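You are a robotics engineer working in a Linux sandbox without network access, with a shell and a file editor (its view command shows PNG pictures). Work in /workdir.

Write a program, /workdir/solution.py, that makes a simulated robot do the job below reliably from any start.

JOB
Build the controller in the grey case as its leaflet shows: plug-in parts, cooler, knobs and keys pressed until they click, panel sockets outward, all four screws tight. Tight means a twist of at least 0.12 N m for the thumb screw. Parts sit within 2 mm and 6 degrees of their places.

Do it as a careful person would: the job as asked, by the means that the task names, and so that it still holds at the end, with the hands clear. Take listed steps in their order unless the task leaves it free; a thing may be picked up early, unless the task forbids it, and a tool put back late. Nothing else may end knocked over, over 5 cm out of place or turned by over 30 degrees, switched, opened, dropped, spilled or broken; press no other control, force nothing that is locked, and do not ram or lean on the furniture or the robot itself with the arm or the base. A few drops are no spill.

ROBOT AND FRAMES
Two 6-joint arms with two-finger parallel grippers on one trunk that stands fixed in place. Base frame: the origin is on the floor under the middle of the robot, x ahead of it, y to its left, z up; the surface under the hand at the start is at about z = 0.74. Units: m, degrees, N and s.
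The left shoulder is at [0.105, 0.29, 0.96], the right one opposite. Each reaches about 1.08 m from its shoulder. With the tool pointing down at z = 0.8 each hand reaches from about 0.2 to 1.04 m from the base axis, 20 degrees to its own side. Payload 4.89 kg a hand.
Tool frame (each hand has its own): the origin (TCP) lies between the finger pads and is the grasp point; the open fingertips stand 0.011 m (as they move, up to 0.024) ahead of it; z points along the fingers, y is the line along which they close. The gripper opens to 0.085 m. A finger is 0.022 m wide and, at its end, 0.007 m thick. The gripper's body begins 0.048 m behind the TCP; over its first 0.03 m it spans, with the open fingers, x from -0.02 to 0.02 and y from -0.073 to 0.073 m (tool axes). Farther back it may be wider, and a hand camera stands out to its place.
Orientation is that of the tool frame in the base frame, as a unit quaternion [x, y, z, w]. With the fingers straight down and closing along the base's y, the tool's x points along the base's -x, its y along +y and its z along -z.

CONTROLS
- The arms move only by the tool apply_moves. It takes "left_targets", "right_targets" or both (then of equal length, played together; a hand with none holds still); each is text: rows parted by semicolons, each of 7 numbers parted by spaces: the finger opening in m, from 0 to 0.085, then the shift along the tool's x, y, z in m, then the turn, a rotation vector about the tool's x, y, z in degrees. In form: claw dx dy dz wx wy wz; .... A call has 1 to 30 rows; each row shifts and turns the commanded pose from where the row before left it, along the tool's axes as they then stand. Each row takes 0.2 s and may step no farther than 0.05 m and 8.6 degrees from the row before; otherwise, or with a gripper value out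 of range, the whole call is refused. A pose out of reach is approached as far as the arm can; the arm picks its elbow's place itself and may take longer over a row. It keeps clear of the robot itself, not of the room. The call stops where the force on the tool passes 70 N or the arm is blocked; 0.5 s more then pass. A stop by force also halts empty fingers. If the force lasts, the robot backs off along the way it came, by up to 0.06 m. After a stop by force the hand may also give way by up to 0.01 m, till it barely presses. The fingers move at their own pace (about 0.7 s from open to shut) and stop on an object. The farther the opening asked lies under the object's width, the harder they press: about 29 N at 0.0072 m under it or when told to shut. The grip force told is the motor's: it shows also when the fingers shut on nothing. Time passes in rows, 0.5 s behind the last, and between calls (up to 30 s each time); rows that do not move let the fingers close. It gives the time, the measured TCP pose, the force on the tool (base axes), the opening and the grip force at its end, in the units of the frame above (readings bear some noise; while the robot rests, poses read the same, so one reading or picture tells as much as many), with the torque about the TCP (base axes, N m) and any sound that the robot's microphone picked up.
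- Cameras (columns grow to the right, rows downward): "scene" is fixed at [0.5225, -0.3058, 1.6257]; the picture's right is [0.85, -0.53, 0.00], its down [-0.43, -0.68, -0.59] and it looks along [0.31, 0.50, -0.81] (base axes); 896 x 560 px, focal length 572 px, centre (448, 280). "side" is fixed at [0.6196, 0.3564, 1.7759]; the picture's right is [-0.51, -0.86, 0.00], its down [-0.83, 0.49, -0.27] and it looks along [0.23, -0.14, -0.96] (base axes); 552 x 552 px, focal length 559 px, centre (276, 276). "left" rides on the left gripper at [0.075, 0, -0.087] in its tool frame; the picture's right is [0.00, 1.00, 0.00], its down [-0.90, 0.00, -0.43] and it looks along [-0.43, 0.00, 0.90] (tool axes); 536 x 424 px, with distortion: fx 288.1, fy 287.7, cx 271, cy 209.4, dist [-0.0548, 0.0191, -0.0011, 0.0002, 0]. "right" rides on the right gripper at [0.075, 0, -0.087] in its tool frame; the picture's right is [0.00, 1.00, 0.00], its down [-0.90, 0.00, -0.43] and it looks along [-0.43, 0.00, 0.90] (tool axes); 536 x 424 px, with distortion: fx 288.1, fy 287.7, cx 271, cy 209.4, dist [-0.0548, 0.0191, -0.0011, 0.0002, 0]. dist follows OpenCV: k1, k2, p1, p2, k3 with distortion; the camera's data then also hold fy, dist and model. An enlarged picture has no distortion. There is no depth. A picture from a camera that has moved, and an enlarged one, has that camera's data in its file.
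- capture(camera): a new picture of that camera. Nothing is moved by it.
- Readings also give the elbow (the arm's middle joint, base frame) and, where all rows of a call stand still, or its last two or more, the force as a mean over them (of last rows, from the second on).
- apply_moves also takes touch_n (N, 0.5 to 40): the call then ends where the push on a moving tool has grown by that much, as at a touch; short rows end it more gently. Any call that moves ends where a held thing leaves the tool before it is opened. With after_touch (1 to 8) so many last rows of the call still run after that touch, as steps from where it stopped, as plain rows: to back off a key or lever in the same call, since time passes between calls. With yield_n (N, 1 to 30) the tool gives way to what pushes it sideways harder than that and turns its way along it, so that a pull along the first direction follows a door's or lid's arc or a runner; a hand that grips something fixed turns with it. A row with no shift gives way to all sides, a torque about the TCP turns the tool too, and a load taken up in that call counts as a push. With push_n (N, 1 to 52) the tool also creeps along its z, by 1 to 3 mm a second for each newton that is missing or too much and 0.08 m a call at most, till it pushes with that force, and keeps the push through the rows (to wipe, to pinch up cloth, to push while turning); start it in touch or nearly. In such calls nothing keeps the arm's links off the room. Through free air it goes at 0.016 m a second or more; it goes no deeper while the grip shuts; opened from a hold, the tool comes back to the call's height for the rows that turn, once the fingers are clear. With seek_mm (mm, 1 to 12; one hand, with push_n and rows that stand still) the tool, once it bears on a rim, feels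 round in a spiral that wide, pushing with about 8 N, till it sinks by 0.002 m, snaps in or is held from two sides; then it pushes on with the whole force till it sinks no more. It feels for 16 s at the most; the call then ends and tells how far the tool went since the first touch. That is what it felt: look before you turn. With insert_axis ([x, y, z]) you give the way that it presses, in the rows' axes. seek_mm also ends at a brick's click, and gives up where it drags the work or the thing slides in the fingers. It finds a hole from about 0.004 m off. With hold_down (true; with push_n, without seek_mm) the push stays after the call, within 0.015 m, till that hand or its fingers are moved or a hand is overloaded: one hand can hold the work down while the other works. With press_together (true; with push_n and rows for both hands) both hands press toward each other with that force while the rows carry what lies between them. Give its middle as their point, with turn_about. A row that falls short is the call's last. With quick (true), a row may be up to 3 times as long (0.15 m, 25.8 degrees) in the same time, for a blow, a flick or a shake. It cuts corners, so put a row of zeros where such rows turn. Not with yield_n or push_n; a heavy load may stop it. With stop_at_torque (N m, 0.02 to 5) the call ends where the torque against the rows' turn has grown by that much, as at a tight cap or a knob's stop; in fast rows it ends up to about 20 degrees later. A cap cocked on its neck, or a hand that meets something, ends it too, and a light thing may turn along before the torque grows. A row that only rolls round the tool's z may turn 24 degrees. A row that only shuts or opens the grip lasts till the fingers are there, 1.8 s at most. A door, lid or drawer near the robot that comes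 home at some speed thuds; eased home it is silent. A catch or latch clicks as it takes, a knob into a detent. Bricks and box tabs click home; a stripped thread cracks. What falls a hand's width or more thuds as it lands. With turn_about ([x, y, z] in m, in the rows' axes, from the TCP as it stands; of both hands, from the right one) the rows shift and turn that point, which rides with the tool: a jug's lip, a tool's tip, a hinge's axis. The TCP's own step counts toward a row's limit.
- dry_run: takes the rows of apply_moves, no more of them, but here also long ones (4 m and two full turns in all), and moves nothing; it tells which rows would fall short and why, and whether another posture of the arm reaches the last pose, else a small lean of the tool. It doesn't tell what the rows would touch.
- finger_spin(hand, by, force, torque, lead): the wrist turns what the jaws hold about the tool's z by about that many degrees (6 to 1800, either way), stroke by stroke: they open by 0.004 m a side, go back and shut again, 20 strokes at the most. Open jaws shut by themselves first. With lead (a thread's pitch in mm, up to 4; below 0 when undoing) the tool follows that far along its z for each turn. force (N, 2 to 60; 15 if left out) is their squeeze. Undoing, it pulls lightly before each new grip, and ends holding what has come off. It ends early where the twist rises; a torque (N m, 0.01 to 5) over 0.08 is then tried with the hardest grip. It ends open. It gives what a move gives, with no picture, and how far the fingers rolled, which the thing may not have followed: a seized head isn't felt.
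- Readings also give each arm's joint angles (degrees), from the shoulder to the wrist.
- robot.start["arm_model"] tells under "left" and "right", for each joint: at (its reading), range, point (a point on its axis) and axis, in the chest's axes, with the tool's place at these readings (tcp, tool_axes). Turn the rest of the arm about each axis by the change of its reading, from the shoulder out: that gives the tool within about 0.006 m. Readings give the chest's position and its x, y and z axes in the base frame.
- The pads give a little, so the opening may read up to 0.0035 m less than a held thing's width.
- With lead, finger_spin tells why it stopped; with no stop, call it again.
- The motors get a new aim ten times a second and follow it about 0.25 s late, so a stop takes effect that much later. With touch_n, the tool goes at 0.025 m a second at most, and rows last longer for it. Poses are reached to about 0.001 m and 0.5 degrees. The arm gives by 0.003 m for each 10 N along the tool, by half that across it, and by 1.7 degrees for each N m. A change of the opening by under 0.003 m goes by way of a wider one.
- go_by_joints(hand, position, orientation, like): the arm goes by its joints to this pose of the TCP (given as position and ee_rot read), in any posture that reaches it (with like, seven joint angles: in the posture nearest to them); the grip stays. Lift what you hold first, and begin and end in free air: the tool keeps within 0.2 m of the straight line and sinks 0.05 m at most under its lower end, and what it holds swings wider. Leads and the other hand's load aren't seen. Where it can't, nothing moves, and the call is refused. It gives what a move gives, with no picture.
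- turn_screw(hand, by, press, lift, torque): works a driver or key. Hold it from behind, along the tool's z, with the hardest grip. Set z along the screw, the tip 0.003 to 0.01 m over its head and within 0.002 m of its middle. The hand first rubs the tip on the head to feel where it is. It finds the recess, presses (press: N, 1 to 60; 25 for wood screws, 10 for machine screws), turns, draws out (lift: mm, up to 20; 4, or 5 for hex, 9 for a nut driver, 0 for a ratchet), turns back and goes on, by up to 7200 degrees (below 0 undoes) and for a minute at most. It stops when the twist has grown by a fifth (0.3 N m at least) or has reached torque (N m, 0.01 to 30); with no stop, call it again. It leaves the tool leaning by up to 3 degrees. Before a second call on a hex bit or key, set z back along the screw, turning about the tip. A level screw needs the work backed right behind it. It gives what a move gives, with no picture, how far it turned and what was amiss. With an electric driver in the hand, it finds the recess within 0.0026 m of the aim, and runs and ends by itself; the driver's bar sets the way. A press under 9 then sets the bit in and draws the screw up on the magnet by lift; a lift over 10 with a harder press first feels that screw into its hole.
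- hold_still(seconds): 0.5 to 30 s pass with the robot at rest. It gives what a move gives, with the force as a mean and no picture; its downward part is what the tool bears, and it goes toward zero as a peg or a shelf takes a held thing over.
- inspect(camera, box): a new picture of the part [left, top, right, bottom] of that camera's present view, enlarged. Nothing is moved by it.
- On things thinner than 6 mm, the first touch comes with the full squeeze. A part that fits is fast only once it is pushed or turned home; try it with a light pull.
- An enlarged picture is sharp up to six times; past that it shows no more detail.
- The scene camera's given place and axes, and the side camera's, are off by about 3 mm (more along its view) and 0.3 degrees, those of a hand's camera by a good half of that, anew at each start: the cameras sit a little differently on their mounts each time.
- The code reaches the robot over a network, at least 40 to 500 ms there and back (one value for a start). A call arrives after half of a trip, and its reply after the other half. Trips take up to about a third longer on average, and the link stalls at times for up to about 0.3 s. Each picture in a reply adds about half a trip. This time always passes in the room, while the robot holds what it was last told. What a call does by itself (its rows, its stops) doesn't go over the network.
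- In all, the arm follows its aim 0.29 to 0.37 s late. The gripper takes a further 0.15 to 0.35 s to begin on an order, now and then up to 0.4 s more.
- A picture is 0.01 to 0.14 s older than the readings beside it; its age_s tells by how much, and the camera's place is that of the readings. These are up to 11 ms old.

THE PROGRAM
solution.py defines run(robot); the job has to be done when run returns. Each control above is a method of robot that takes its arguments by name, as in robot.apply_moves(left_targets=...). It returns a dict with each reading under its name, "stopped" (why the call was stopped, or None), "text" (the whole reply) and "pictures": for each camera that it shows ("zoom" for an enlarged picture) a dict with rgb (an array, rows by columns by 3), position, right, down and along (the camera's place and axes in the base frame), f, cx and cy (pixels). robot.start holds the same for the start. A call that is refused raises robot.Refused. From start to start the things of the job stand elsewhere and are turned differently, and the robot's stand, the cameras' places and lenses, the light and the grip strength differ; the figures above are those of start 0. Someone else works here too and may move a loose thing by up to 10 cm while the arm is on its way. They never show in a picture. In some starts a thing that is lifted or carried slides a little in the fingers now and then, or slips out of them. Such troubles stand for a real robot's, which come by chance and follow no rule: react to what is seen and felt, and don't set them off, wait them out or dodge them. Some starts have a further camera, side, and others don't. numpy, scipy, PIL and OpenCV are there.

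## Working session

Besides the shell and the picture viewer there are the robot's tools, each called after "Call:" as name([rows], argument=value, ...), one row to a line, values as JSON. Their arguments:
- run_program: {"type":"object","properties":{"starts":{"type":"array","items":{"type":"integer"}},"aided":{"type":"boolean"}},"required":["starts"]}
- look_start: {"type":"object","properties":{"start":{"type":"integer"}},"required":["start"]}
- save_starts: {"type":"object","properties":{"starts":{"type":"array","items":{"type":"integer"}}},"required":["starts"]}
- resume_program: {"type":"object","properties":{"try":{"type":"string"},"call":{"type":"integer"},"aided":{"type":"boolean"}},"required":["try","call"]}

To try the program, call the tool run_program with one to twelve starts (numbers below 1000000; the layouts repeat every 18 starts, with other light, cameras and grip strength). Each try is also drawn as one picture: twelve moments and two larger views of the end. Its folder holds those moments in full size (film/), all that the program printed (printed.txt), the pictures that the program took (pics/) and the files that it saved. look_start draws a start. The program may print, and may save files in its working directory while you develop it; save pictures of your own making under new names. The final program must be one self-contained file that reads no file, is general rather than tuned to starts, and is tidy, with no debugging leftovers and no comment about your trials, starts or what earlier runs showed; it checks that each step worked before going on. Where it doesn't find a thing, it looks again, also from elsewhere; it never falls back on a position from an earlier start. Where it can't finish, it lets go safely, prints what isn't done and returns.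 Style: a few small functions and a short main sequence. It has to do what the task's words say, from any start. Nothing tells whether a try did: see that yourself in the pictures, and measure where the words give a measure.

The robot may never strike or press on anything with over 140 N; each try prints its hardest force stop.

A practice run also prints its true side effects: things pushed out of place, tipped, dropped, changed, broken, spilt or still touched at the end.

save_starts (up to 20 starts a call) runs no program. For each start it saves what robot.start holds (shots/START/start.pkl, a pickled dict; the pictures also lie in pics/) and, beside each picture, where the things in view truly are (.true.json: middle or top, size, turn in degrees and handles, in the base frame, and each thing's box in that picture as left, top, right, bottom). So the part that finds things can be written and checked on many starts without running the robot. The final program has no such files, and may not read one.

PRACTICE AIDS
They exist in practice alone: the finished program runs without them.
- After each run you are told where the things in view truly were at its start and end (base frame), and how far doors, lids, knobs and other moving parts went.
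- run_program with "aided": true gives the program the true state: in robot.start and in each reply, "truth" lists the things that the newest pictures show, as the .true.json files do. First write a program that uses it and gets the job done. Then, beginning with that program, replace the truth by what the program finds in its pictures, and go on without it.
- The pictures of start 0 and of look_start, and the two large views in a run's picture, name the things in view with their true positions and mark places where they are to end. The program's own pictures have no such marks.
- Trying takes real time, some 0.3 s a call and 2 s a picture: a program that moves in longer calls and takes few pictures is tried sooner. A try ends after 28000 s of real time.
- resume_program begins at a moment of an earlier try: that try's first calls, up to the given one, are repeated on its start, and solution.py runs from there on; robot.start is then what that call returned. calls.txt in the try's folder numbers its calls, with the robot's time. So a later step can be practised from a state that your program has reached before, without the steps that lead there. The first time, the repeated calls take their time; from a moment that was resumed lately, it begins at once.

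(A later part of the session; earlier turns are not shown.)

```bash
cd /workdir; cat s/fa_plan.py; cat w/t14.py; W=220 w/lg 029_start78 540 600
```

```text
# ---------------------------------------------------------------- planning for a part that lies astray

Pinch = namedtuple('Pinch', 'grasp width opening worth rest', defaults=[0, None])
WAYS_UP = [frame(), frame(roll=90), frame(roll=-90), frame(pitch=90), frame(pitch=-90), frame(roll=180)]


def pinches(part):
    """All ways to take the part from above between two parallel faces, with how well they hold."""
    skin, middle = part.shape.skin(1.2), part.shape.bounds()[0]
    axes = [*(ALL_ROUND[:6] if part.alike is ALL_ROUND else ALL_ROUND[:6:3]), frame(roll=90)]
    for turn in (axis @ frame(pitch=angle) for axis in axes for angle in range(0, 360, 5)):
        down = -(part.pose @ turn)[2, 2]
        if down < 0.47 or abs((part.pose @ turn)[2, 1]) > 0.65:
            continue
        points, centre = carried(inv(turn), skin), carried(inv(turn), middle)
        for x in centre[0] + np.linspace(-1, 1, 11) * min(np.ptp(points[:, 0]) / 2, 80):
            beside, y, z = (points[abs(points[:, 0] - x) < 16] - (x, 0, 0)).T
            under = abs(beside) < 12.5
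            for depth in z[under].min() + np.r_[3:18, 18:26:2]:
                spanned, pads = y[under & (z < depth + 1)], (abs(beside) < 10.5) & (z < depth - 0.3)
                low, high = spanned.min(), spanned.max()
                sides = pads & (y < low + 0.4), pads & (y > high - 0.4)
                contact, touched = min(map(np.count_nonzero, sides)), sides[0] | sides[1]
                on_slope = 1 < np.ptp(y[z < depth + 6]) - (high - low) < 12
                if contact >= 10 and high - low < 60 and not on_slope:
                    lever = norm([x + beside[touched].mean() - centre[0], z[touched].mean() - centre[2]])
                    grasp = turn @ frame(x, (low + high) / 2, depth - tip(high - low))
                    for side, (room, bonus) in itertools.product(HALF_TURNS, ((9, 10), (4, 0))):
                        worth = 4 * np.sqrt(min(contact, 100)) - 0.5 * lever + 15 * down + bonus
                        yield Pinch(grasp @ side, high - low, high - low + room, worth)


def free_pinches(relief, where, options):
    """Those of the pinches for which there is room with the part in this pose, the best first."""
    free, key = [], lambda pinch: (round(pinch.width), round(pinch.opening))
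    for size, lot in itertools.groupby(sorted(options, key=key), key):
        lot = list(lot)
        poses = where @ np.array([pinch.grasp for pinch in lot])
        for back in 0, 10, 25:
            room = relief.clears(poses @ frame(z=-back), *size)
            lot, poses = list(itertools.compress(lot, room)), poses[room]
        free += [pinch for pinch, pose in zip(lot, poses) if relief.reaches(pose)]
    return sorted(free, key=lambda pinch: -pinch.worth)


def usual_pinch(part):
    return Pinch(part.grasp, part.width, part.width + 7, rest=part.home_pose)


def free_spots(relief):
    """The five widest patches of bare mat within easy reach."""
    bare = (abs(relief.under(PLAN) - relief.table) < 1) & (abs(PLAN - (750, 230)) < (170, 350)).all(2)
    room = cv2.distanceTransform(np.uint8(bare), cv2.DIST_L2, 3) - norm(PLAN - SHOULDER[:2], axis=2) / 60
    for _ in range(5):
        spot = PLAN[np.unravel_index(room.argmax(), room.shape)]
        room[norm(PLAN - spot, axis=2) < 50] = -np.inf
        yield spot


def resting_places(relief, part, seats):
    """Poses to put the part down in: the upright ones, those on its side, and those upside down."""
    skin, middle = part.shape.skin(20), part.shape.bounds()[0]
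    ranks, spots = ([], [], []), list(free_spots(relief))
    for way in WAYS_UP:
        rank = 1 - round(max((way @ turn)[2, 2] for turn in part.alike))
        lying = frame(*-carried(way, middle)[:2], relief.table - carried(way, skin)[:, 2].min()) @ way
        rests = [frame(*spot) @ turn @ lying for spot in spots for turn in ALL_ROUND]
        if rank or part.stands:
            ranks[rank].extend(rest for rest in rests if norm(between(rest, part.pose)) > 50)
    pockets = [raised(seat, 3.5) for seat in seats] + [part.home_pose]
    ranks[0].extend(pocket @ turn for pocket in pockets for turn in part.alike)
    return [np.reshape(rests, (-1, 4, 4)) for rests in ranks]


def with_rest(relief, rests, options, lean):
    """The first of the pinches with the first rest at which the fingers lie level and the arm has room, or None."""
    for pinch in options:
        upward = (rests @ pinch.grasp)[:, 2]
        level = rests[(abs(upward[:, 1]) < 0.2) & (-upward[:, 2] > np.cos(np.radians(lean)))]
        for rest in level[relief.clears(level @ pinch.grasp, pinch.width, pinch.width + 8)]:
            if relief.reaches(rest @ pinch.grasp) and abs(posture(rest @ pinch.grasp).roll) < 140:
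                return pinch._replace(rest=rest)
    return None


def leaves_an_end(part, pinch):
    """Whether the right hand can take the part out of this pinch."""
    if part.shape is CARD:
        return abs(pinch.grasp[2, 1]) > 0.9 and abs(pinch.grasp[0, 2]) < 0.3
    return part.end and abs(pinch.grasp[0, 2]) < 0.65 and abs(pinch.grasp[0, 1]) < 0.5


def best_pinch(bench, part):
    """The usual pinch if there is room for it, else one that brings the part upright or at least into the open."""
    relief, usual = bench.relief(part), usual_pinch(part)
    if part.alike is ALL_ROUND and abs(part.pose[2, 2]) < 0.95:
        part.offset = part.offset @ frame(yaw=np.degrees(np.arctan2(part.pose[2, 1], part.pose[2, 0])))

    def untried(options):
        return [pinch for pinch in free_pinches(relief, part.pose, options) if
                all(norm(between(miss, part.pose @ pinch.grasp) * [1, 1, 1, 0.3, 0.3, 0.3]) > 3 for miss in bench.misses)]

    for pinch in untried([usual._replace(grasp=turn @ part.grasp, opening=part.width + room,
                                         worth=100 * room - abs(posture(part.pose @ turn @ part.grasp).roll))
                          for turn in part.alike for room in (7, 4) if (part.pose @ turn)[2, 2] > 0.75]):
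        part.offset = part.offset @ pinch.grasp @ inv(part.grasp)
        return pinch._replace(grasp=part.grasp)
    options = [] if part.size else untried(pinches(part))
    handed = next((pinch for pinch in options if leaves_an_end(part, pinch)), None)
    if handed or 'panel' in part.name:
        return handed
    seats = [twin.host.pose @ twin.seat for twin in bench.parts if twin.shape is part.shape and twin.base is not twin.host]
    upright, aside, overturned = resting_places(relief, part, seats)
    cramped = relief.under(carried(part.pose, part.shape.bounds()[0]), 40) > bench.table + 1
    plans = [(upright, 55, 62), (upright, 48, 91), (aside, 48 if cramped else 99, 62),
             (upright, 0, 91), (aside, 0, 91), (overturned, 0, 91)]
    return next(filter(None, (with_rest(relief, rests, [pinch for pinch in options if pinch.worth > worth], lean)
                              for rests, worth, lean in plans)), None)


def best_drag(relief, part):
    """A pose of the shut fingers on the part and a shift that draws it into the open, or None."""
    skin, (middle, radius) = carried(part.pose, part.shape.skin(3)), part.shape.bounds()
    sample = [] if part.size else sorted(pinches(part), key=lambda pinch: -pinch.worth)[:2000:7]
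    shifts = []
    for way in (frame(yaw=heading(part.pose) + yaw)[:3, 0] for yaw in range(0, 360, 30)):
        for distance in range(5, 125, 5):
            moved = skin + distance * way
            if (relief.under(moved, -1) > moved[:, 2] + 2).mean() > (relief.under(skin, -1) > skin[:, 2] + 2).mean() + 0.002:
                break
            x, y, _ = moved.mean(0)
            if distance % 20 == 0 and 620 < x < 940 and -120 < y < 560:
                pinchable = bool(free_pinches(relief, frame(*(distance - 8) * way) @ part.pose, sample))
                bare = np.mean(relief.under(moved, 14) < relief.table + 1)
                shifts.append((100 * pinchable + 60 * bare - 0.1 * distance - 0.1 * abs(x - 760), distance * way))
    for _, shift in sorted(shifts, key=lambda pair: -pair[0]):
        for along, lean, yaw in itertools.product((0, 0.4, -0.4, 0.7, -0.7), (0, 30), range(-150, 151, 30)):
            point = carried(part.pose, middle + (along * radius, 0, 0))
            top = skin[norm(skin[:, :2] - point[:2], axis=1) < 8, 2].max(initial=0)
            poses = np.array([tool(*point[:2] + k * shift[:2], top, yaw, lean) @ frame(z=-tip(0) - lean / 6)
                              for k in np.linspace(0, 1, 9)])
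            if relief.clears(poses, 0, 0).all() and all(map(relief.reaches, poses[::8])):
                return poses[0], shift
    return None
# practice: lets parts go somewhere on their real way, so that the recovery is exercised
PLANS=[['battery','blue panel','screw 1','left knob'],['relay','black panel','screw 2','red key'],['power brick','blue panel','screw 3','right knob'],
       ['board','fan','blue panel','screw 4'],['blue card','cooler','cover','green key'],['red card','black panel','screw 1','right knob']]
_insert=insert
def insert(bench,part):
    hand=bench.hand
    if part.name in _Log.todo:
        _Log.todo.remove(part.name)
        a=raised(hand.aim,bench.table+135-hand.aim[2,3]); g=raised(part.host.pose@part.seat@inv(part.offset),62); b=raised(g,max(0,bench.table+135-g[2,3]))
        P=path([hand.aim,a,b,g],40); k=int(_Log.rng.integers(1,len(P)))
        play({hand:P[:k]}); hand.held=0; hand.opening=min(85,part.width+14); play({hand:P[k:k+3]+P[k:k+3][-1:]*2})
        note('DROP',part.name,k,len(P)); raise Trouble('practice drop')
    return _insert(bench,part)
def tighten(bench,part):
    bench.hand.held=0; bench.hand.read(bench.robot.finger_spin(hand='left', by=720, torque=0.18, lead=0.7)); bench.hand.aim=bench.hand.at
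_press=press
def press(bench,part): return 'screw' in part.name or _press(bench,part)
_build_in=build_in
def build_in(bench,part):
    if ('screw' in part.name or 'knob' in part.name or 'key' in part.name) and part.name not in _Log.all: return
    try: _build_in(bench,part)
    except DeadEnd as e:
        note('DEADEND',e); print('DEADEND',e)
        if part.base in (bench.hand,bench.helper) or part.name in('board','cover'): raise
        part.base,part.offset=part.host,raised(part.seat,-100); back_off(bench)
def test(robot):
    seed=int(abs(robot.start['left_position'][0]*1e6+robot.start['right_position'][1]*1e7+np.sum(robot.start['pictures']['left']['rgb'][::50,::50],dtype=float))); _Log.rng=np.random.default_rng(seed)
    _Log.todo=list(PLANS[seed%len(PLANS)]); _Log.all=list(_Log.todo); note('PLAN',_Log.todo); _run(robot)
[541 1090s] . 11 [787.1 423.7 1129.6] f [0.5 0.5 0.2] g 84.9/0
[541 1090s] e [-1.3 -2.9 -0.06 -0.16 -0.16 -0.08] 11
[542 1091s] . 2 [787.1 423.5 1129.5] f [-0.6 0.1 0.1] g 84.9/0
[542 1091s] e [-1.5 -2.9 0.04 -0.16 -0.16 -0.08] 2
[543 1091s] == pick_up blue panel
[543 1091s] == bring_panel_pad
[544 1095s] . 13 [886.1 155.4 852.2] f [-0.5 -0.1 0.2] g 9.5/0
[544 1095s] e [0.22 -0.24 -2.04 -0.16 -0.16 0.08] 13
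[545 1095s] fit sees [-0.03 0.17 0. 0. 0. 0.06] 1.00 
[546 1095s] fit sees [-0.6 0.23 0. 0. 0. 0.05] 0.78 
[547 1096s] . 1 [885.8 155.3 821.5] f [-0.2 -0.4 -0.5] g 9.5/0
[547 1096s] e [-0.53 -0.94 -1.34 -0.16 -0.16 0.18] 1
[548 1097s] . 1 [885.8 155.4 821.2] f [0.1 0.8 -1. ] g 9.5/0
[548 1097s] e [-0.43 -0.94 -1.34 -0.16 -0.16 0.18] 1
[549 1098s] . 1 [886. 156.6 819.2] f [0.8 -0.1 0.3] g 9.5/0
[549 1098s] e [0.77 -0.74 -0.74 -0.16 -0.16 0.18] 1
[550 1099s] . 1 [885.8 155.2 820.3] f [-0.1 -0.1 -0.1] g 9.5/0
[550 1099s] e [-0.63 -0.94 -0.44 -0.16 -0.16 0.18] 1
[551 1100s] . 1 [887. 156.5 818.6] f [-0.1 -0.7 0.4] g 9.5/0
[551 1100s] e [0.66 0.26 -0.14 -0. 0.16 -0.14] 1
[552 1101s] . 1 [887.3 156.2 819.7] f [-0.3 -0.1 -0.6] g 9.5/0
[552 1101s] e [0.36 0.56 0.16 -0.16 -0. -0.06] 1
[553 1102s] . 2 {'touch_n': 4} [887.2 155.3 794.5] f [-0.3 -0.9 0.1] g 9.5/0
[553 1102s] e [-0.54 0.46 0.66 -0.16 -0. -0.06] 2
[554 1104s] . 1 [887.5 155.3 794.5] f [1.1 0.5 0.7] g 2.2/21
[554 1104s] e [-0.54 0.76 0.66 -0.16 -0. 0.1 ] 1
[554 1104s] grasp [-0.54 0.76 0.66 -0.16 -0. 0.1 ] 2.2
[555 1104s] fit <genexpr> [0.44 0.01 0. -0. 0. -0. ] 0.71 
[555 1104s] fit <genexpr> [0.43 0. 0. -0. 0. -0. ] 0.71 
[556 1105s] . 3 [887.5 155. 810. ] f [0.2 0.4 -0.4] g 2.2/21
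[556 1105s] e [-0.84 0.76 0.16 0. -0. -0.06] 3
[556 1105s] == place blue panel
[557 1106s] . 2 [888.6 154. 874.7] f [-0.6 1.1 -0.3] g 2.2/21
[557 1106s] e [-1.84 1.85 -0.16 0. -0. -0.06] 2
[558 1108s] . 5 [769.9 156. 872.9] f [1.1 -0.5 1.2] g 16.3/0
[558 1108s] e [-0.51 -0.41 1.64 -0.16 -0. 0.17] 5
[558 1108s] DROP blue panel 2 10
[558 1108s] TROUBLE practice drop
[559 1109s] . 2 [770.1 156. 872.9] f [-0.3 0. 1. ] g 16.3/0 R [401.4 -500. 1050.4] [-0.6 0.2 0. ]
[560 1110s] . 1 [770.5 157.2 893.9] f [0.1 0.3 -0.9] g 16.3/0
[560 1110s] e [1.2 0.61 -1. 0.16 0. -0.57] 1
[560 1110s] == pick_up blue panel
[561 1113s] . 9 [791.5 123.3 1129.1] f [0.4 0.4 0.4] g 85.0/0
[561 1113s] e [-1.7 1.5 0.44 0. 0. -0.32] 9
[562 1114s] . 2 [791.4 123.4 1129. ] f [-0.3 -0.1 0.8] g 85.0/0
[562 1114s] e [-1.6 1.4 0.54 0. 0. -0.32] 2
[564 1117s] . 11 [790.5 424. 1130.7] f [-0.2 -0.7 0.3] g 85.0/0
[564 1117s] e [-1. 0.5 -1.16 0. 0. -0.32] 11
[565 1118s] . 2 [790.5 423.8 1130.6] f [0. 0.9 -0.1] g 85.0/0
[565 1118s] e [-1.2 0.5 -1.06 0. 0. -0.32] 2
[566 1118s] fit <genexpr> [-12.61 -18.83 0. 0. 0. -15.17] 0.32 
[566 1118s] fit <genexpr> [-11.61 -3.55 0. 0. 0. 0.67] 0.80 
[566 1118s] fit <genexpr> [-25.76 -17.43 0. 0. 0. -17. ] 0.29 
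[566 1118s] fit <genexpr> [-24.46 -27.61 0. 0. 0. -3.06] 0.27 
[566 1118s] fit <genexpr> [-10.25 -3.13 0. 0. 0. -0.38] 0.33 
[566 1118s] fit <genexpr> [0.39 -15.54 0. 0. 0. 0.67] 0.80 
[566 1118s] fit <genexpr> [-25.8 -20.14 0. 0. 0. -16.76] 0.29 
[566 1118s] fit <genexpr> [-10.8 -24.4 0. 0. 0. -19.94] 0.15 
[566 1118s] fit <genexpr> [0.77 0.59 0. 0. 0. -0.13] 0.80 
[566 1118s] fit <genexpr> [-0.47 1.41 0. 0. 0. 0.37] 1.00 
[566 1118s] fit <genexpr> [22.74 -10.26 0. 0. 0. -20.87] 0.38 
[566 1118s] fit <genexpr> [19.94 -17.83 0. 0. 0. 9.8 ] 0.32 
[566 1118s] fit <genexpr> [19.68 -1.03 0. 0. 0. 1.15] 0.43 
[566 1118s] fit <genexpr> [2.3 9.95 0. 0. 0. 0.36] 1.00 
[566 1118s] fit <genexpr> [8.87 4.99 0. 0. 0. 7.82] 0.38 
[566 1118s] fit <genexpr> [17.46 11.85 0. 0. 0. 9.61] 0.37 
[566 1118s] fit <genexpr> [7.11 -22.02 0. 0. 0. 1.11] 0.44 
[566 1118s] fit <genexpr> [0.04 0.04 0. 0. 0. -0.19] 1.00 
[566 1118s] fit <genexpr> [-3.47 -4.69 0. 0. 0. 3.53] 0.25 
[566 1118s] fit <genexpr> [3.34 -19.27 0. 0. 0. 0.78] 0.48 
[566 1118s] fit <genexpr> [4.67 9.4 0. 0. 0. -7.97] 0.49 
[566 1118s] fit <genexpr> [11.54 -23.34 0. 0. 0. 5.65] 0.38 
[566 1118s] fit <genexpr> [8.32 -16.04 0. 0. 0. 7.77] 0.24 
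[566 1118s] fit <genexpr> [-2.72 -7.14 0. 0. 0. 0.84] 0.48 
[566 1118s] fit <genexpr> [21.91 -17.98 0. 0. 0. -12.82] 0.31 
[566 1118s] fit <genexpr> [10.47 8.12 0. 0. 0. -6.97] 0.35 
[566 1118s] fit <genexpr> [0.15 -19.91 0. 0. 0. 0.58] 0.49 
[567 1132s] . 12 [767.1 144.6 936.5] f [-0.4 -0.4 0.6] g 85.0/0
[567 1132s] e [0.02 0.33 -2.56 0.33 -0.05 -0.08] 12
[569 1135s] . 8 [792.3 241.6 914.9] f [-0.6 -0.5 0.7] g 85.0/0
[569 1135s] e [-0.54 1.79 -2.06 0.21 0.18 -0.31] 8
[571 1139s] . 16 [673.3 166. 910.5] f [1.2 -0.2 -1. ] g 85.0/0
[571 1139s] e [-1.08 -0.54 -2.3 -0.21 0.06 -0.08] 16
[573 1143s] . 16 [778. 70.9 914.1] f [0.8 0.5 -0.3] g 85.0/0
[573 1143s] e [0.47 -2.5 -1.45 -0.07 -0.28 -0.29] 16
[575 1146s] . 11 [804.8 137. 931.1] f [0.6 -0.2 -0.3] g 85.0/0
[575 1146s] e [0.74 -0.16 -1.33 -0.03 -0.5 -0.28] 11
[576 1146s] SIGHT blue panel (0.86, 445, array([829.29, 154.96, 771.56]), 91) ('input panel', np.float64(0.8), 90)
[577 1173s] . 22 [623.7 156.6 894.8] f [-0.1 -0.1 -0.1] g 85.0/0
[577 1173s] e [-1.38 -1.28 -2.11 -0. 0.46 -0.36] 22
[578 1173s] fit sees [-1.36 -0.47 0. 0. 0. 0.14] 0.81 
[578 1173s] plan [850.29 155.91 773.83] -0.01 (42, 64, np.float64(-1.0), None)
[579 1199s] . 15 [829.5 158. 850.9] f [0.5 0.7 -0.4] g 51.3/0
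[579 1199s] e [0.69 -0.27 -0.9 0.15 0.3 -0.5 ] 15
[580 1200s] . 1 [829.9 158.2 821.1] f [-0.6 -0.5 -1. ] g 51.3/0
[580 1200s] e [0.86 0.14 -1.12 0.31 0.3 -0.5 ] 1
[581 1201s] . 1 [830.2 158.3 819.3] f [-0.7 0.3 0.6] g 51.3/0
[581 1201s] e [1. 0.45 -1.12 0.15 0.3 -0.5 ] 1
[582 1202s] . 1 [830.1 157.9 818. ] f [0.2 0.5 0. ] g 51.3/0
[582 1202s] e [0.6 0.33 -1.2 0.15 0.3 -0.5 ] 1
[583 1202s] . 1 [830.1 157.2 819.2] f [-0.3 0.8 0.7] g 51.3/0
[583 1202s] e [-0.09 0.31 -0.97 0.16 0.3 -0.01] 1
[584 1205s] . 10 {'touch_n': 4} [830. 157.1 793.5] f [-1.3 0.4 -0.6] g 51.3/0
[584 1205s] e [1. 0.51 0. 0.16 0.3 -0.01] 10
[585 1207s] . 1 [830. 156.9 793.9] f [0.5 -0.4 -0.3] g 41.6/27
[585 1207s] e [0.78 0.5 -0.39 0.32 0.14 -0.01] 1
[585 1207s] grasp [0.85 0.52 1.11 0.32 0.14 -0.01] 41.6
[586 1207s] fit <genexpr> [-0.52 0.37 0. 0. 0. 0. ] 0.67 
[586 1207s] fit <genexpr> [-0.52 0.36 0. 0. 0. 0. ] 0.64 
[587 1209s] . 4 [829.7 156.7 809.4] f [-0.8 -0.4 -0.4] g 41.6/26
[587 1209s] e [0.57 0.18 -0.87 0.32 0.14 -0.01] 4
[587 1209s] == hand_over blue panel
[588 1211s] . 10 [791.8 115.5 928.8] f [1. -0.3 -0.4] g 0.0/22 heard: thud stopped in row 7 (left hand): the held thing left the tool; the commanded pose is now the measured one
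[588 1211s] TROUBLE the part has slipped out of the fingers
[589 1212s] . 2 [791.9 115.2 929.1] f [0. 0.2 -1.1] g 0.0/22 R [398.9 -500.4 1050.2] [0.1 0.1 0.7]
[590 1213s] . 2 [791.6 114.1 949. ] f [0.2 0.4 -1.1] g 0.0/22
[590 1213s] e [-1.38 0.33 -0.17 -0.16 0.03 -0.16] 2
[590 1213s] == pick_up blue panel
[591 1216s] . 8 [790.3 125.3 1128.9] f [-0.3 0.6 -0.1] g 85.2/0
[591 1216s] e [0.3 0.3 0.64 0. -0.16 -0.16] 8
[592 1217s] . 2 [790.3 125.3 1128.8] f [1.5 -0.1 0.6] g 85.2/0
[592 1217s] e [0.3 0.3 0.74 0. -0.16 -0.16] 2
[594 1220s] . 11 [787.6 425.8 1128.4] f [-0.4 0.2 0.5] g 85.2/0
[594 1220s] e [0.8 -2.4 1.14 0. -0.16 -0.16] 11
[595 1221s] . 2 [787.6 425.7 1128.5] f [0.2 0.1 -0.2] g 85.2/0
[595 1221s] e [0.7 -2.4 1.04 0. -0.16 -0.16] 2
[596 1221s] fit <genexpr> [11.7 -22.96 0. 0. 0. -17.26] 0.35 
[596 1221s] fit <genexpr> [-11.73 -3.36 0. 0. 0. 0.7 ] 0.80 
[596 1221s] fit <genexpr> [-24.66 -7.11 0. 0. 0. -6.66] 0.23 
[596 1221s] fit <genexpr> [-14.71 -9.03 0. 0. 0. 14.32] 0.26 
[596 1221s] fit <genexpr> [25.81 -2.06 0. 0. 0. 0.51] 0.26 
[596 1221s] fit <genexpr> [0.26 13.57 0. 0. 0. 1.12] 0.49 
[596 1221s] fit <genexpr> [-26.05 17.07 0. 0. 0. -13.31] 0.24 
[596 1221s] fit <genexpr> [-14.73 -21.04 0. 0. 0. -13.85] 0.18 
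[596 1221s] fit <genexpr> [1.24 0.66 0. 0. 0. -0.11] 0.80 
[596 1221s] fit <genexpr> [-0.31 1.69 0. 0. 0. 0.32] 1.00 
[596 1221s] fit <genexpr> [0.74 6.41 0. 0. 0. 2.19] 0.52 
[596 1221s] fit <genexpr> [20.74 -3.56 0. 0. 0. -0.51] 0.50 
[596 1221s] fit <genexpr> [19.62 -17.86 0. 0. 0. 9.65] 0.38 
[596 1221s] fit <genexpr> [2.47 10.25 0. 0. 0. 0.33] 1.00 
[596 1221s] fit <genexpr> [-4.32 -10.44 0. 0. 0. -0.93] 0.66 
[596 1221s] fit <genexpr> [17.06 10.6 0. 0. 0. 8.99] 0.35 
[596 1221s] fit <genexpr> [-18.22 -17.14 0. 0. 0. 8.4 ] 0.36 
[596 1221s] fit <genexpr> [0.16 0.28 0. 0. 0. -0.07] 1.00 
[596 1221s] fit <genexpr> [2.98 1.73 0. 0. 0. 0.34] 0.81 
[596 1221s] fit <genexpr> [0.37 -2.13 0. 0. 0. -1.82] 0.25 
[596 1221s] fit <genexpr> [-1.95 1.49 0. 0. 0. -1.63] 0.45 
[596 1221s] fit <genexpr> [-10.02 0.58 0. 0. 0. 1.29] 0.43 
[596 1221s] fit <genexpr> [-0.02 13.73 0. 0. 0. 0.34] 0.81 
[596 1221s] fit <genexpr> [-2.38 -18.33 0. 0. 0. -10.49] 0.29 
[596 1221s] fit <genexpr> [23.19 -12.32 0. 0. 0. 4.83] 0.36 
[596 1221s] fit <genexpr> [-24.16 -11.82 0. 0. 0. -2.83] 0.49 
[596 1221s] fit <genexpr> [-0.02 1.01 0. 0. 0. 0.12] 0.81 
[597 1237s] . 13 [788.7 99.5 934.7] f [-0.3 0.8 -0.4] g 85.2/0
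[597 1237s] e [-0.05 -0.79 -0.67 0.04 -0.15 -0.1 ] 13
[599 1240s] . 8 [818.8 195.5 914.2] f [0.4 -0.1 0. ] g 85.2/0
[599 1240s] e [0.35 0.27 -1.53 -0.3 -0.12 -0.15] 8
```

View /workdir/runs/029_start78/film.png

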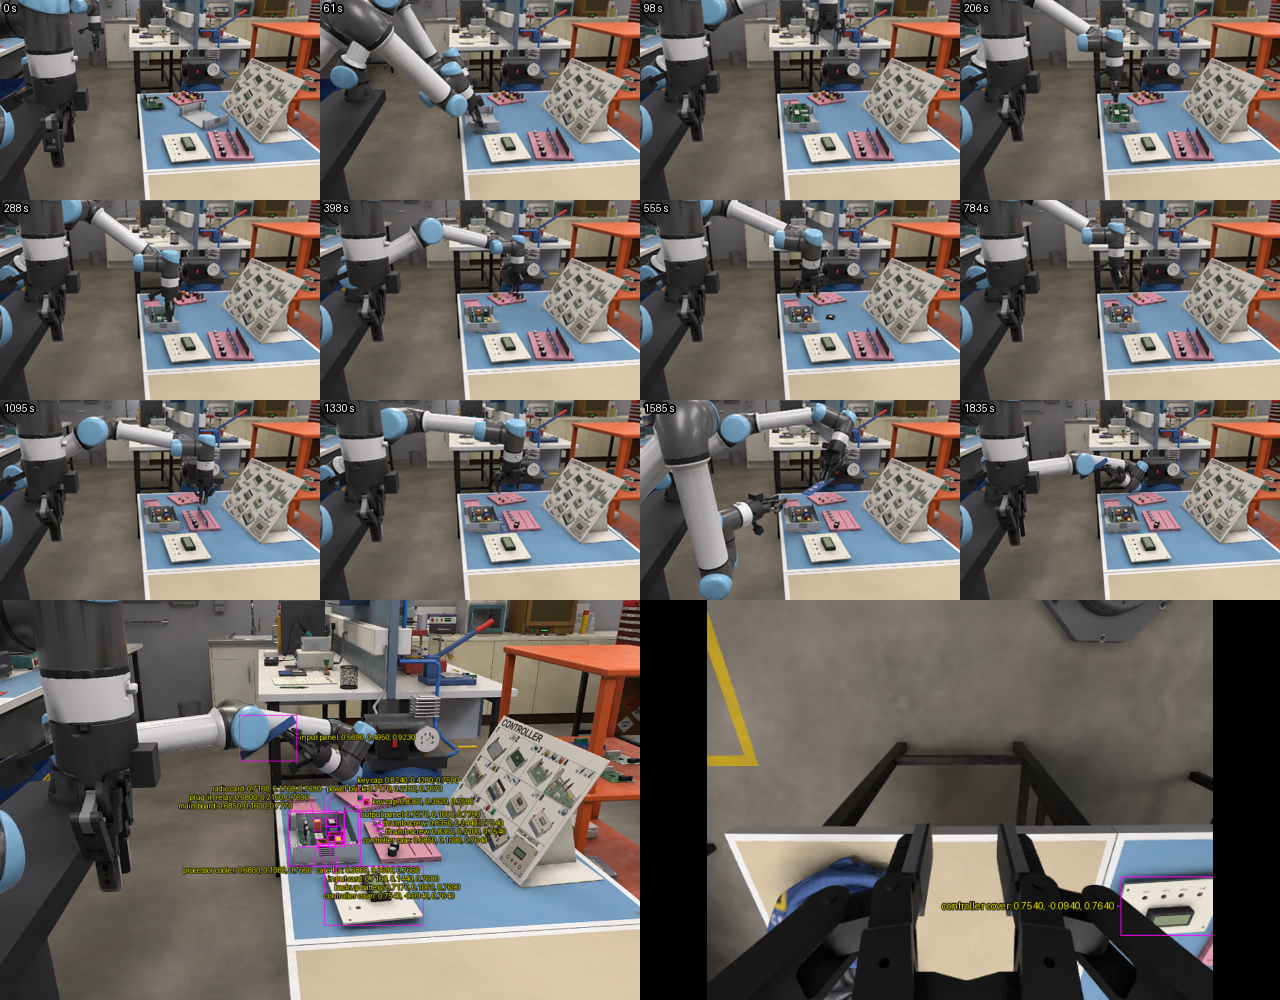

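```bash
cd /workdir; w/ev2 029_start73 | tail -40; echo; w/ev2 029_start75 | tail -30; tail -5 runs/029_start75/printed.txt; tail -3 runs/029_start75/calls.txt | cut -c1-250; tail -5 runs/029_start75/log.txt | cut -c1-250; ls -la --time-style=full-iso runs/029_start75 | sort -k7 | tail -8
```

```text
216 plan 887 427 761 0.01 21 61 -0.87 635 360 769 1.0 -0.5
226 == put_down relay
251 SIGHT relay 0.89 416 633 361 754 1 plug-in relay 0.6 0
253 plan 634 360 768 1.0 21 663 -1.0 864 500 776 1.0 -1.0
419 == slide panel pad
448 DROP black panel 5 8
466 SIGHT black panel 0.75 350 782 197 743 91 output panel 1.2 90
477 SIGHT black panel 0.76 333 781 197 743 89 output panel 1.2 90
479 plan 761 196 746 0.02 None
481 == slide panel pad
506 SIGHT black panel 0.82 401 781 197 743 90 output panel 1.4 90
508 plan 802 197 745 -0.01 42 35 -0.94 None
522 TROUBLE the fingers did not get the part as they should
540 SIGHT black panel 0.91 395 763 197 745 70 output panel 0.8 110
542 plan 744 196 755 0.35 None
542 drag 763 197 776 17.22 10.17 0. 
561 SIGHT black panel 0.91 415 783 205 743 90 output panel 1.0 90
563 plan 762 205 746 0.01 42 64 -1.0 None
576 == hand_over black panel
595 SIGHT black panel 0.71 866 753 72. 949 2 output panel 1.8 177
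648 == slide panel pad
751 DROP screw 2 3 10
(none x2) 791 SIGHT screw 2 0.71 325 792 169 747 86 thumb screw 1.1 90
791 SIGHT screw 2 0.73 319 792 169 747 86 thumb screw 1.1 90
793 plan 794 180 748 0.07 21 65 -1.0 810 -30. 747 0.0 -1.0
804 == put_down screw 2
830 SIGHT screw 2 0.7 349 820 -32.02 747 89 thumb screw 0.7 90
830 SIGHT screw 2 0.7 346 820 -31.95 747 90 thumb screw 0.8 90
832 plan 810 -31.57 747 0.01 15 63 -1.0 612 113 807 1.0 -0.0
839 == put_down screw 2
904 SIGHT screw 2 0.79 252 612 111 797 2 thumb screw 1.3 0
906 plan 613 111 808 1.0 16 699 -1.0 837 214 765 1.0 -1.0
952 DROP red key 6 11
(none x2) 992 SIGHT red key 0.94 356 707 297 799 89 key cap 0.7 90
994 plan 702 300 799 0.01 14 62 -0.87 635 188 809 1.0 -0.5
1005 == put_down red key
1041 SIGHT red key 0.86 331 635 188 800 1 key cap 1.1 0
1043 plan 635 187 807 1.0 15 688 -1.0 844 387 766 1.0 -1.0
1068 == slide panel pad
1079 real 2521

0 PLAN relay black panel screw 2 red key
170 DROP relay 17 18
188 SIGHT relay 0.9 384 678 275 773 27 plug-in relay 1.4 28
190 plan 680 268 786 0.89 21 684 -0.89 861 514 776 1.0 -1.0
346 == slide panel pad
376 DROP black panel 5 8
394 SIGHT black panel 0.87 1126 779 207 743 91 output panel 1.5 90
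396 plan 758 207 741 -0.01 11 38 -1.0 None
405 == hand_over black panel
424 SIGHT black panel 0.8 935 747 76.67 961 0 output panel 1.0 0
577 DROP screw 2 6 9
595 SIGHT screw 2 0.8 339 645 137 803 179 thumb screw 1.1 180
606 SIGHT screw 2 0.78 323 645 137 802 179 thumb screw 1.3 180
606 1270.4 s inspect
607 1286.3 s apply_moves
608 1286.7 s inspect
[605 1270s]       e [-1.03 -0.38 -0.07 -0.    0.12 -0.29] 11
[606 1270s] SIGHT screw 2 (0.78, 323, array([645.85, 137.28, 802.93]), 179) ('thumb screw', np.float64(1.3), 180)
[607 1286s]    . apply_ 22  [620.  181.8 926.2] f [0.3 0.1 0.4] g 85.3/0
[607 1286s]       e [ 1.98  0.85  1.52 -0.   -0.34 -0.29] 22
[608 1286s]   fit sees [ 0.62  0.81  0.    0.    0.   -0.15] 0.89 
-rw-r--r--   1 agent agent   57419 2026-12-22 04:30:25.126848927 +0000 fit0585_<genexpr>.jpg
-rw-r--r--   1 agent agent  183160 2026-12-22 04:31:12.522314749 +0000 loc0595.jpg
-rw-r--r--   1 agent agent  183636 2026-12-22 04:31:54.170314749 +0000 loc0606.jpg
drwxr-xr-x   2 agent agent   12288 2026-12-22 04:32:01.440465206 +0000 pics
-rw-r--r--   1 agent agent   82647 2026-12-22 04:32:01.694314749 +0000 log.txt
-rw-r--r--   1 agent agent   54372 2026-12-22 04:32:01.741450265 +0000 fit0608_sees.jpg
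drwxr-xr-x   2 agent agent    4096 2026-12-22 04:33:55.978314749 +0000 film
drwxr-xr-x   4 agent agent    4096 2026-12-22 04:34:01.810314749 +0000 .
```

```bash
cd /workdir; cat s/c_model.py; cat w/harness.py
```

```text
# ---------------------------------------------------------------- the things

QUARTERS = list(itertools.product((1, -1), repeat=2))
SHAFTS = [(-54, 51.3), (-17, 47.3), (17, 47.3), (54, 51.3)]
SOCKETS = [(-56, 32, 29.6), (54, 32, 21.6), (-56, -4, 19.6)]

BOARD = (rim(0, 0, 0, 164, 104) + solid(0, 0, 164, 104, -1.6, 0) +
         rim(0, -6, 15, 29.1, 18.9) + solid(0, -6, 29.4, 19.4, 0, 14.8) + rim(52, -5, 2, 17.4, 17.4) +
         join(circle(s * 75, s * 45, 0, 4.26, 1) + circle(s * 75, s * 45, 0, 2.4, -1) +
              rim(s * 16, 31, 7.2, 8.1, 33.6, 1) + solid(s * 16, 31, 8, 33.6, 0, 7.2) for s in (1, -1)) +
         join(rim(x, y, 7.2, w, 13.6) + rim(x, y, 0, w, 13.6) + solid(x, y, w, 13.6, 0, 7.2) for x, y, w in SOCKETS) +
         join(circle(x, -36, top, 1.33) + solid(x, -36, 9, 9, 0, top - 7) +
              rim(x, -36, 8, 12.8, 12.8) + solid(x, -36, 12.8, 12.8, 0, 8) for x, top in SHAFTS))

CASE = (solid(0, 0, 200, 148, 0, 5) + rim(89.6, 0, 19.3, 12.6, 46.2) + solid(84.3, 0, 2, 46, 0, 19.3) +
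        join(line((s * 100, -74, 48), (s * 100, 74, 48)) + line((s * 96, -54, 48), (s * 96, 54, 48)) +
             line((-84, s * 74, 5), (84, s * 74, 5)) + solid(s * 98, 0, 4, 148, 0, 48) for s in (1, -1)) +
        join(circle(s * 92, t * 60, 48, 2.4, -1) + circle(s * 75, t * 45, 10.5, 4.9) + solid(s * 92, t * 64, 16, 20, 0, 48) +
             line((s * 84, t * 54, 48), (s * 84, t * 67, 48)) + line((s * 84, t * 54, 48), (s * 96, t * 54, 48)) +
             line((s * 84, t * 74, 48), (s * 100, t * 74, 48)) + line((s * 84, t * 67.1, 48), (s * 96, t * 67.1, 48)) +
             line((s * 84, t * 74, 5), (s * 84, t * 74, 48)) for s, t in QUARTERS))

COVER = (rim(0, 0, 0, 200, 148) + solid(0, 0, 200, 148, -4, 0) + rim(0, 12, 16, 70, 26, 1) +
         rim(0, 12, 0, 83.4, 39.4, -1) + rim(0, 12, 16, 83, 39) + solid(0, 12, 83, 39, 0, 15.8) +
         join(circle(s * 92, t * 60, 0, 2.45, -1) for s, t in QUARTERS) +
         join(circle(x, -36, 0, 5.15, -1) for x, _ in SHAFTS))

BATTERY = (pillow(28.7, 14.8, -24.6, 0, 5) + block(0, 0, 15.6, 7.9, -30.6, -24.6) +
           join(line((-9, s * 7.5, z), (9, s * 7.5, z)) + line((s * 14.5, -3, z), (s * 14.5, 3, z))
                for s in (1, -1) for z in (-11.5, -14.1)))
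BRICK = block(0, 0, 31.6, 19.2, -18.8, 0) + rim(0, 0, 0, 23.9, 12.9, 1) + block(0, 0, 23.7, 7.6, -24.7, -18.8)
RELAY = block(0, 0, 20.6, 15.2, -22.9, 0) + rim(0, 0, 0, 5.9, 9.9, 1) + block(0, 0, 13.5, 8, -28.7, -22.9)
CARD = block(0, 0, 35.7, 2.3, -21.9, 0) + block(0, 0, 17.6, 7.7, -14.7, -4.2) + block(0, 0, 27.4, 2.2, -27.4, -21.9)
FAN = block(0, 0, 9.7, 39.8, -39.9, 0) + join(circle(0, 0, 4.85, radius, 1) for radius in (7.5, 7.6)).at(frame(z=-20, pitch=90))
COOLER = (block(0, 0, 21.7, 21.7, -22, -18.5) + solid(0, 0, 21.6, 21.5, -18.5, -0.2) +
          join(rim(x, 0, 0, 1.2, 21.7, 1) + join(line((x + s * 0.6, t * 10.85, -18.5), (x + s * 0.6, t * 10.85, 0))
                                                 for s, t in QUARTERS) for x in np.linspace(-10.25, 10.25, 6)) +
          join(drum(s * 16, 0, 4.55, -21.9, -18) + circle(s * 16, 0, -18, 1.74, -1) for s in (1, -1)))
SCREW = drum(0, 0, 7.5, -11.8, 0, 0.4) + drum(0, 0, 1.8, -21, -11.8)
KNOB = drum(0, 0, 9.9, -17, 0, 0.3) + circle(0, 0, 0, 6.83, 1) + circle(0, 0, -17, 3, 1)
KEY = drum(0, 0, 7.2, -12.7, 0, 0.3) + circle(0, 0, -4.2, 7.5) + circle(0, 0, -12.7, 3.1, 1)


def panel(places, width, height, z, side):
    sockets = join(block(x, 0, width, height, 1.25, 6.3) + rim(x, 0, 6.3, width - 5.3, height - 4, -1) for x in places)
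    return block(0, 0, 186.6, 2.5, -42, 0) + sockets.at(frame(z=z, roll=-90 * side))


def pad(width, depth):
    return rim(0, 0, 0, width, depth) + solid(0, 0, width, depth, -13, 0)


def stand(width, depth):
    return solid(0, 0, width, depth, 0, 4) + join(solid(s * (width / 2 - 5), 0, 10, depth, 0, 14) for s in (1, -1))


SAME = (np.eye(4),)
HALF_TURNS = (frame(), frame(yaw=180))
ALL_ROUND = tuple(frame(yaw=yaw) for yaw in range(0, 360, 30))
FAN_TURNS = tuple(frame(z=-20, roll=roll) @ frame(z=20) for roll in range(0, 360, 90))


@dataclass(eq=False)
class Thing:
    """Something on the bench. It lies at offset in the frame of its base, or of the robot if it has none.

    A thing that stands alone has a size, and its frame lies at the given level above the table.
    """
    name: str
    shape: Shape
    size: tuple = None
    colour: str = None
    level: float = 0
    base: object = None
    offset: np.ndarray = None

    @property
    def pose(self):
        return self.base.pose @ self.offset if self.base else self.offset

    @property
    def root(self):
        return self.base.root if isinstance(self.base, Thing) else self


@dataclass(eq=False)
class Part(Thing):
    """A thing that waits at home, a thing and a pose on it, to be built in at seat in its host's frame.

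    grasp is the tool's pose on it, width what the fingers then span, top its height between them, lead the
    height over the seat at which it meets its guides, slack the height up to which it is surely inside them,
    and alike the turns that leave it as it is.
    A flat part has an end: the x and z up to which the right hand may hold it.
    """
    home: tuple = None
    host: Thing = None
    seat: np.ndarray = None
    grasp: np.ndarray = None
    width: float = 0
    top: float = 0
    lead: float = 0
    slack: float = 5
    alike: tuple = SAME
    latches: bool = True
    stands: bool = True
    end: tuple = None
    astray: bool = False
    pinch: tuple = None

    @property
    def home_pose(self):
        return self.home[0].pose @ self.home[1]


def make_things():
    """All things by name, with the parts in the leaflet's order."""
    things = {}

    def add(thing):
        things[thing.name] = thing
        return thing

    def part(name, colour, shape, home, host, seat, width, depth, lead, alike=SAME, side=90, x=0, y=0, **more):
        base, offset = (None, None) if 'size' in more else home
        return add(Part(name, shape, colour=colour, base=base, offset=offset, home=home, host=host, seat=seat, width=width,
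                        grasp=tool(x, y, tip(width) - depth, side), lead=lead, alike=alike, **more))

    case = add(Thing('case', CASE, (200, 148), 'grey and green'))
    left = add(Thing('parts pad', pad(150, 180), (150, 180), 'pink', 13))
    right = add(Thing('panel pad', pad(210, 140), (210, 140), 'pink', 13))
    board = part('board', 'green', BOARD, (add(Thing('board stand', stand(114, 84))), frame(z=15.9)), case, frame(z=12), 30, -4, 9,
                 y=-6, top=15, latches=False, size=(164, 104), level=15.9)
    part('battery', 'yellow', BATTERY, (left, frame(48, 7.7, 25.1)), board, frame(54, 32, 32.2), 29, 16, 7, HALF_TURNS)
    part('power brick', 'black', BRICK, (left, frame(0, 7.7, 19.2)), board, frame(-56, 32, 26.2), 32, 14, 7, HALF_TURNS)
    part('relay', 'yellow', RELAY, (left, frame(-48, 7.7, 23.3, 90)), board, frame(-56, -4, 30.2), 21, 16, 7, HALF_TURNS)
    for colour, x, socket in ('red', 0, 16), ('blue', -48, -16):
        part(f'{colour} card', colour, CARD, (left, frame(x, 61.7, 22.1, 90)), board, frame(socket, 31, 29.2, 90), 8, 16, 7, HALF_TURNS, 0,
             stands=False, end=(13.5, -13.7))
    part('fan', 'black', FAN, (left, frame(48, 61.7, 30)), case, frame(90.5, 0, 45), 40, 18, 15, FAN_TURNS, 0, -8.3,
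         slack=10, latches=False)
    part('cooler', 'yellow', COOLER, (left, frame(-38, -50, 22.1)), board, frame(52, -5, 24), 22, 12, 8, HALF_TURNS)
    for colour, shape, y, groove in (('black', panel((-45, 45), 29.9, 11, -19.4, 1), 50.2, 69.8),
                                     ('blue', panel((-55, -25, 25, 55), 16, 9.6, -18.2, -1), 10.8, -69.8)):
        part(f'{colour} panel', colour, shape, (right, frame(0.8, y, 32)), case, frame(0, groove, 47), 2.5, 14, 43, side=0,
             slack=10, latches=False, stands=False, end=(77, -21))
    cover = part('cover', 'grey', COVER, (add(Thing('cover stand', stand(124, 110))), frame(z=18.2)), case, frame(z=52), 40, -3, 16,
                 side=0, y=12, top=16, latches=False, size=(200, 148), level=18.2)
    for i, (s, t) in enumerate([(-1, 1), (1, -1), (1, 1), (-1, -1)]):
        part(f'screw {i + 1}', 'grey', SCREW, (right, frame(34 * i - 87.2, -40.4, 12.3)), cover, frame(s * 92, t * 60, 12),
             16, 9, 10, ALL_ROUND, slack=7, latches=False, stands=False)
    for name, x, shaft in ('left knob', 50.7, -54), ('right knob', 87.6, 54):
        part(name, 'black', KNOB, (right, frame(x, -40.4, 17.3)), cover, frame(shaft, -36, 18.5), 21, 11, 11, ALL_ROUND, 0)
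    for colour, x, shaft in ('red', 52, 17), ('green', 14, -17):
        part(f'{colour} key', colour, KEY, (left, frame(x, -50, 13.1)), cover, frame(shaft, -36, 14), 15, 9, 7, ALL_ROUND)
    return things


# ---- development harness
import time as _time, pickle as _pickle, sys as _sys
np.set_printoptions(precision=2, suppress=True, linewidth=220)
class _Log:
    n = 0; t = 0; lines = []; robot = None; pic = 0; bench = None; truth = None
def note(*a):
    _Log.lines.append(f'[{_Log.n} {_Log.t:.0f}s] ' + ' '.join(str(x) for x in a))
    with open('log.txt', 'a') as f: f.write(_Log.lines[-1] + '\n')
class _Proxy:
    def __init__(s, r): s._r = r; s.start = r.start; s.Refused = r.Refused
    def __getattr__(s, name):
        def call(**kw):
            r = getattr(s._r, name)(**kw); _Log.n += 1; _Log.t = r.get('time', _Log.t); _Log.truth = r.get('truth') or _Log.truth
            if 'left_position' in r:
                extra = [l[:500] for l in r['text'].split('\n') if l and not l.startswith(('left_', 'right_', 'time', 'chest', 'left joints', 'right joints'))]
                opts = {k: v for k, v in kw.items() if 'targets' not in k}
                rows = kw.get('left_targets', kw.get('right_targets', '')).count(';') + 1
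                note('   .', name[:6], rows, opts or '', np.array(r['left_position']) * 1e3, 'f', np.array(r['left_ft_force']), f"g {r['left_finger_gap']*1e3:.1f}/{r['left_grasp_force']:.0f}", *(['R', np.array(r['right_position']) * 1e3, np.array(r['right_ft_force'])] if 'right_targets' in kw else []), *extra)
            return r
        return call
_play = play
def play(paths, **o):
    ok = _play(paths, **o); h = _Log.bench.hand
    if h in paths and ok and 'push_n' not in o: note('      e', between(paths[h][-1], h.at), len(paths[h]))
    return ok
_fit = fit
def fit(pictures, shape, pose, error, around=Shape(), *a, **kw):
    out = _fit(pictures, shape, pose, error, around, *a, **kw)
    who = _sys._getframe(1).f_code.co_name
    if who not in ('<listcomp>', 'best'): note('  fit', who, between(pose, out[0]), f'{out[2]:.2f}', out[1] if who == 'calibrate' else '')
    if who == '<listcomp>' or who == 'best': return out
    p = pictures[-1]; im = np.clip(p.image[..., ::-1], 0, 255).astype(np.uint8).copy(); S = shape.at(out[0]); S = Shape(S.facing(p.pose[:3, 3]), S.boxes); k = p.shows(S.edges[:, :3], out[1], around + S)
    if k.any():
        o, h = peaks(profiles(p, shape, out[0], out[1], around, 3)[0])
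        for u, oo, hh in zip(p.project(S.edges[k, :3], out[1]), o, h): cv2.circle(im, (int(u[0] * 8), int(u[1] * 8)), 9, (0, 255, 0) if abs(oo) < 1 and hh > 3 else (0, 0, 255), -1, cv2.LINE_AA, 3)
    cv2.imwrite(f'fit{_Log.n:04d}_{who}.jpg', im)
    return out
_best_fit = best_fit
def best_fit(pictures, part, guesses, error, around, accept):
    t0 = _time.time(); out = _best_fit(pictures, part, guesses, error, around, accept); ims = []
    for p in pictures:
        im = np.clip(p.image[..., ::-1], 0, 255).astype(np.uint8).copy()
        if out:
            S = part.shape.at(out.pose); E = S.facing(p.pose[:3, 3]); E = E[p.shows(E[:, :3], error, around + S)]
            for u in p.project(E[:, :3], error): cv2.circle(im, (int(u[0] * 8), int(u[1] * 8)), 10, (0, 255, 0), -1, cv2.LINE_AA, 3)
        ims.append(im)
    cv2.imwrite(f'loc{_Log.n:04d}.jpg', np.hstack(ims))
    c = out and carried(out.pose, part.shape.bounds()[0]); T = _Log.truth and (_Log.truth['things'] if isinstance(_Log.truth, dict) else _Log.truth)
    tr = out and T and min(T, key=lambda t: norm(np.array(t['centre']) * 1e3 - c))
    note('SIGHT', part.name, out and (round(float(out.share), 2), out.count, c, round(np.degrees(np.arccos(out.pose[2, 2])))), tr and (tr['name'], round(norm(np.array(tr['centre']) * 1e3 - c), 1), tr.get('tilt')))
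    return out
def _state(b):
    return dict(things={n: (getattr(t.base, 'name', getattr(t.base, 'side', None)), t.offset, getattr(t, 'astray', 0), getattr(t, 'pinch', None) and (tuple(t.pinch), t.pinch.grasp is t.grasp)) for n, t in b.things.items()}, error=b.error, table=b.table, misses=b.misses,
                hands=[(h.opening, h.held) for h in (b.hand, b.helper)], trail=b.trail)
def _restore(b, path):
    s = _pickle.load(open(path, 'rb')); b.error, b.table, b.trail = s['error'], s['table'], s['trail']
    for h, v in zip((b.hand, b.helper), s['hands']): h.opening, h.held = v
    for n, (base, off, astray, pinch) in s['things'].items():
        t = b.things[n]; t.base, t.offset, t.astray = dict(b.things, left=b.hand, right=b.helper).get(base), off, astray
        if pinch: t.pinch = Pinch(*pinch[0])._replace(**({'grasp': t.grasp} if pinch[1] else {}))
def _traced(f):
    def g(bench, *a, **k):
        note('==', f.__name__, *[x.name for x in a if hasattr(x, 'name')])
        with open(f'state{_Log.n:04d}.pkl', 'wb') as o: _pickle.dump(_state(bench), o)
        return f(bench, *a, **k)
    return g
for _n in ('pick_up', 'place', 'slide', 'bring_panel_pad', 'build_in', 'put_down', 'hand_over', 'drag'):
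    if _n in globals(): globals()[_n] = _traced(globals()[_n])
_Bench = Bench
class Bench(_Bench):
    def __init__(s, robot): _Bench.__init__(s, robot); _Log.bench = s
_run = run
def run(robot):
    t0 = _time.time()
    try: globals().get('test', _run)(_Proxy(robot))
    except Exception:
        import traceback; note('CRASH', traceback.format_exc()); print(traceback.format_exc()[-600:])
    note('real', round(_time.time() - t0))
```

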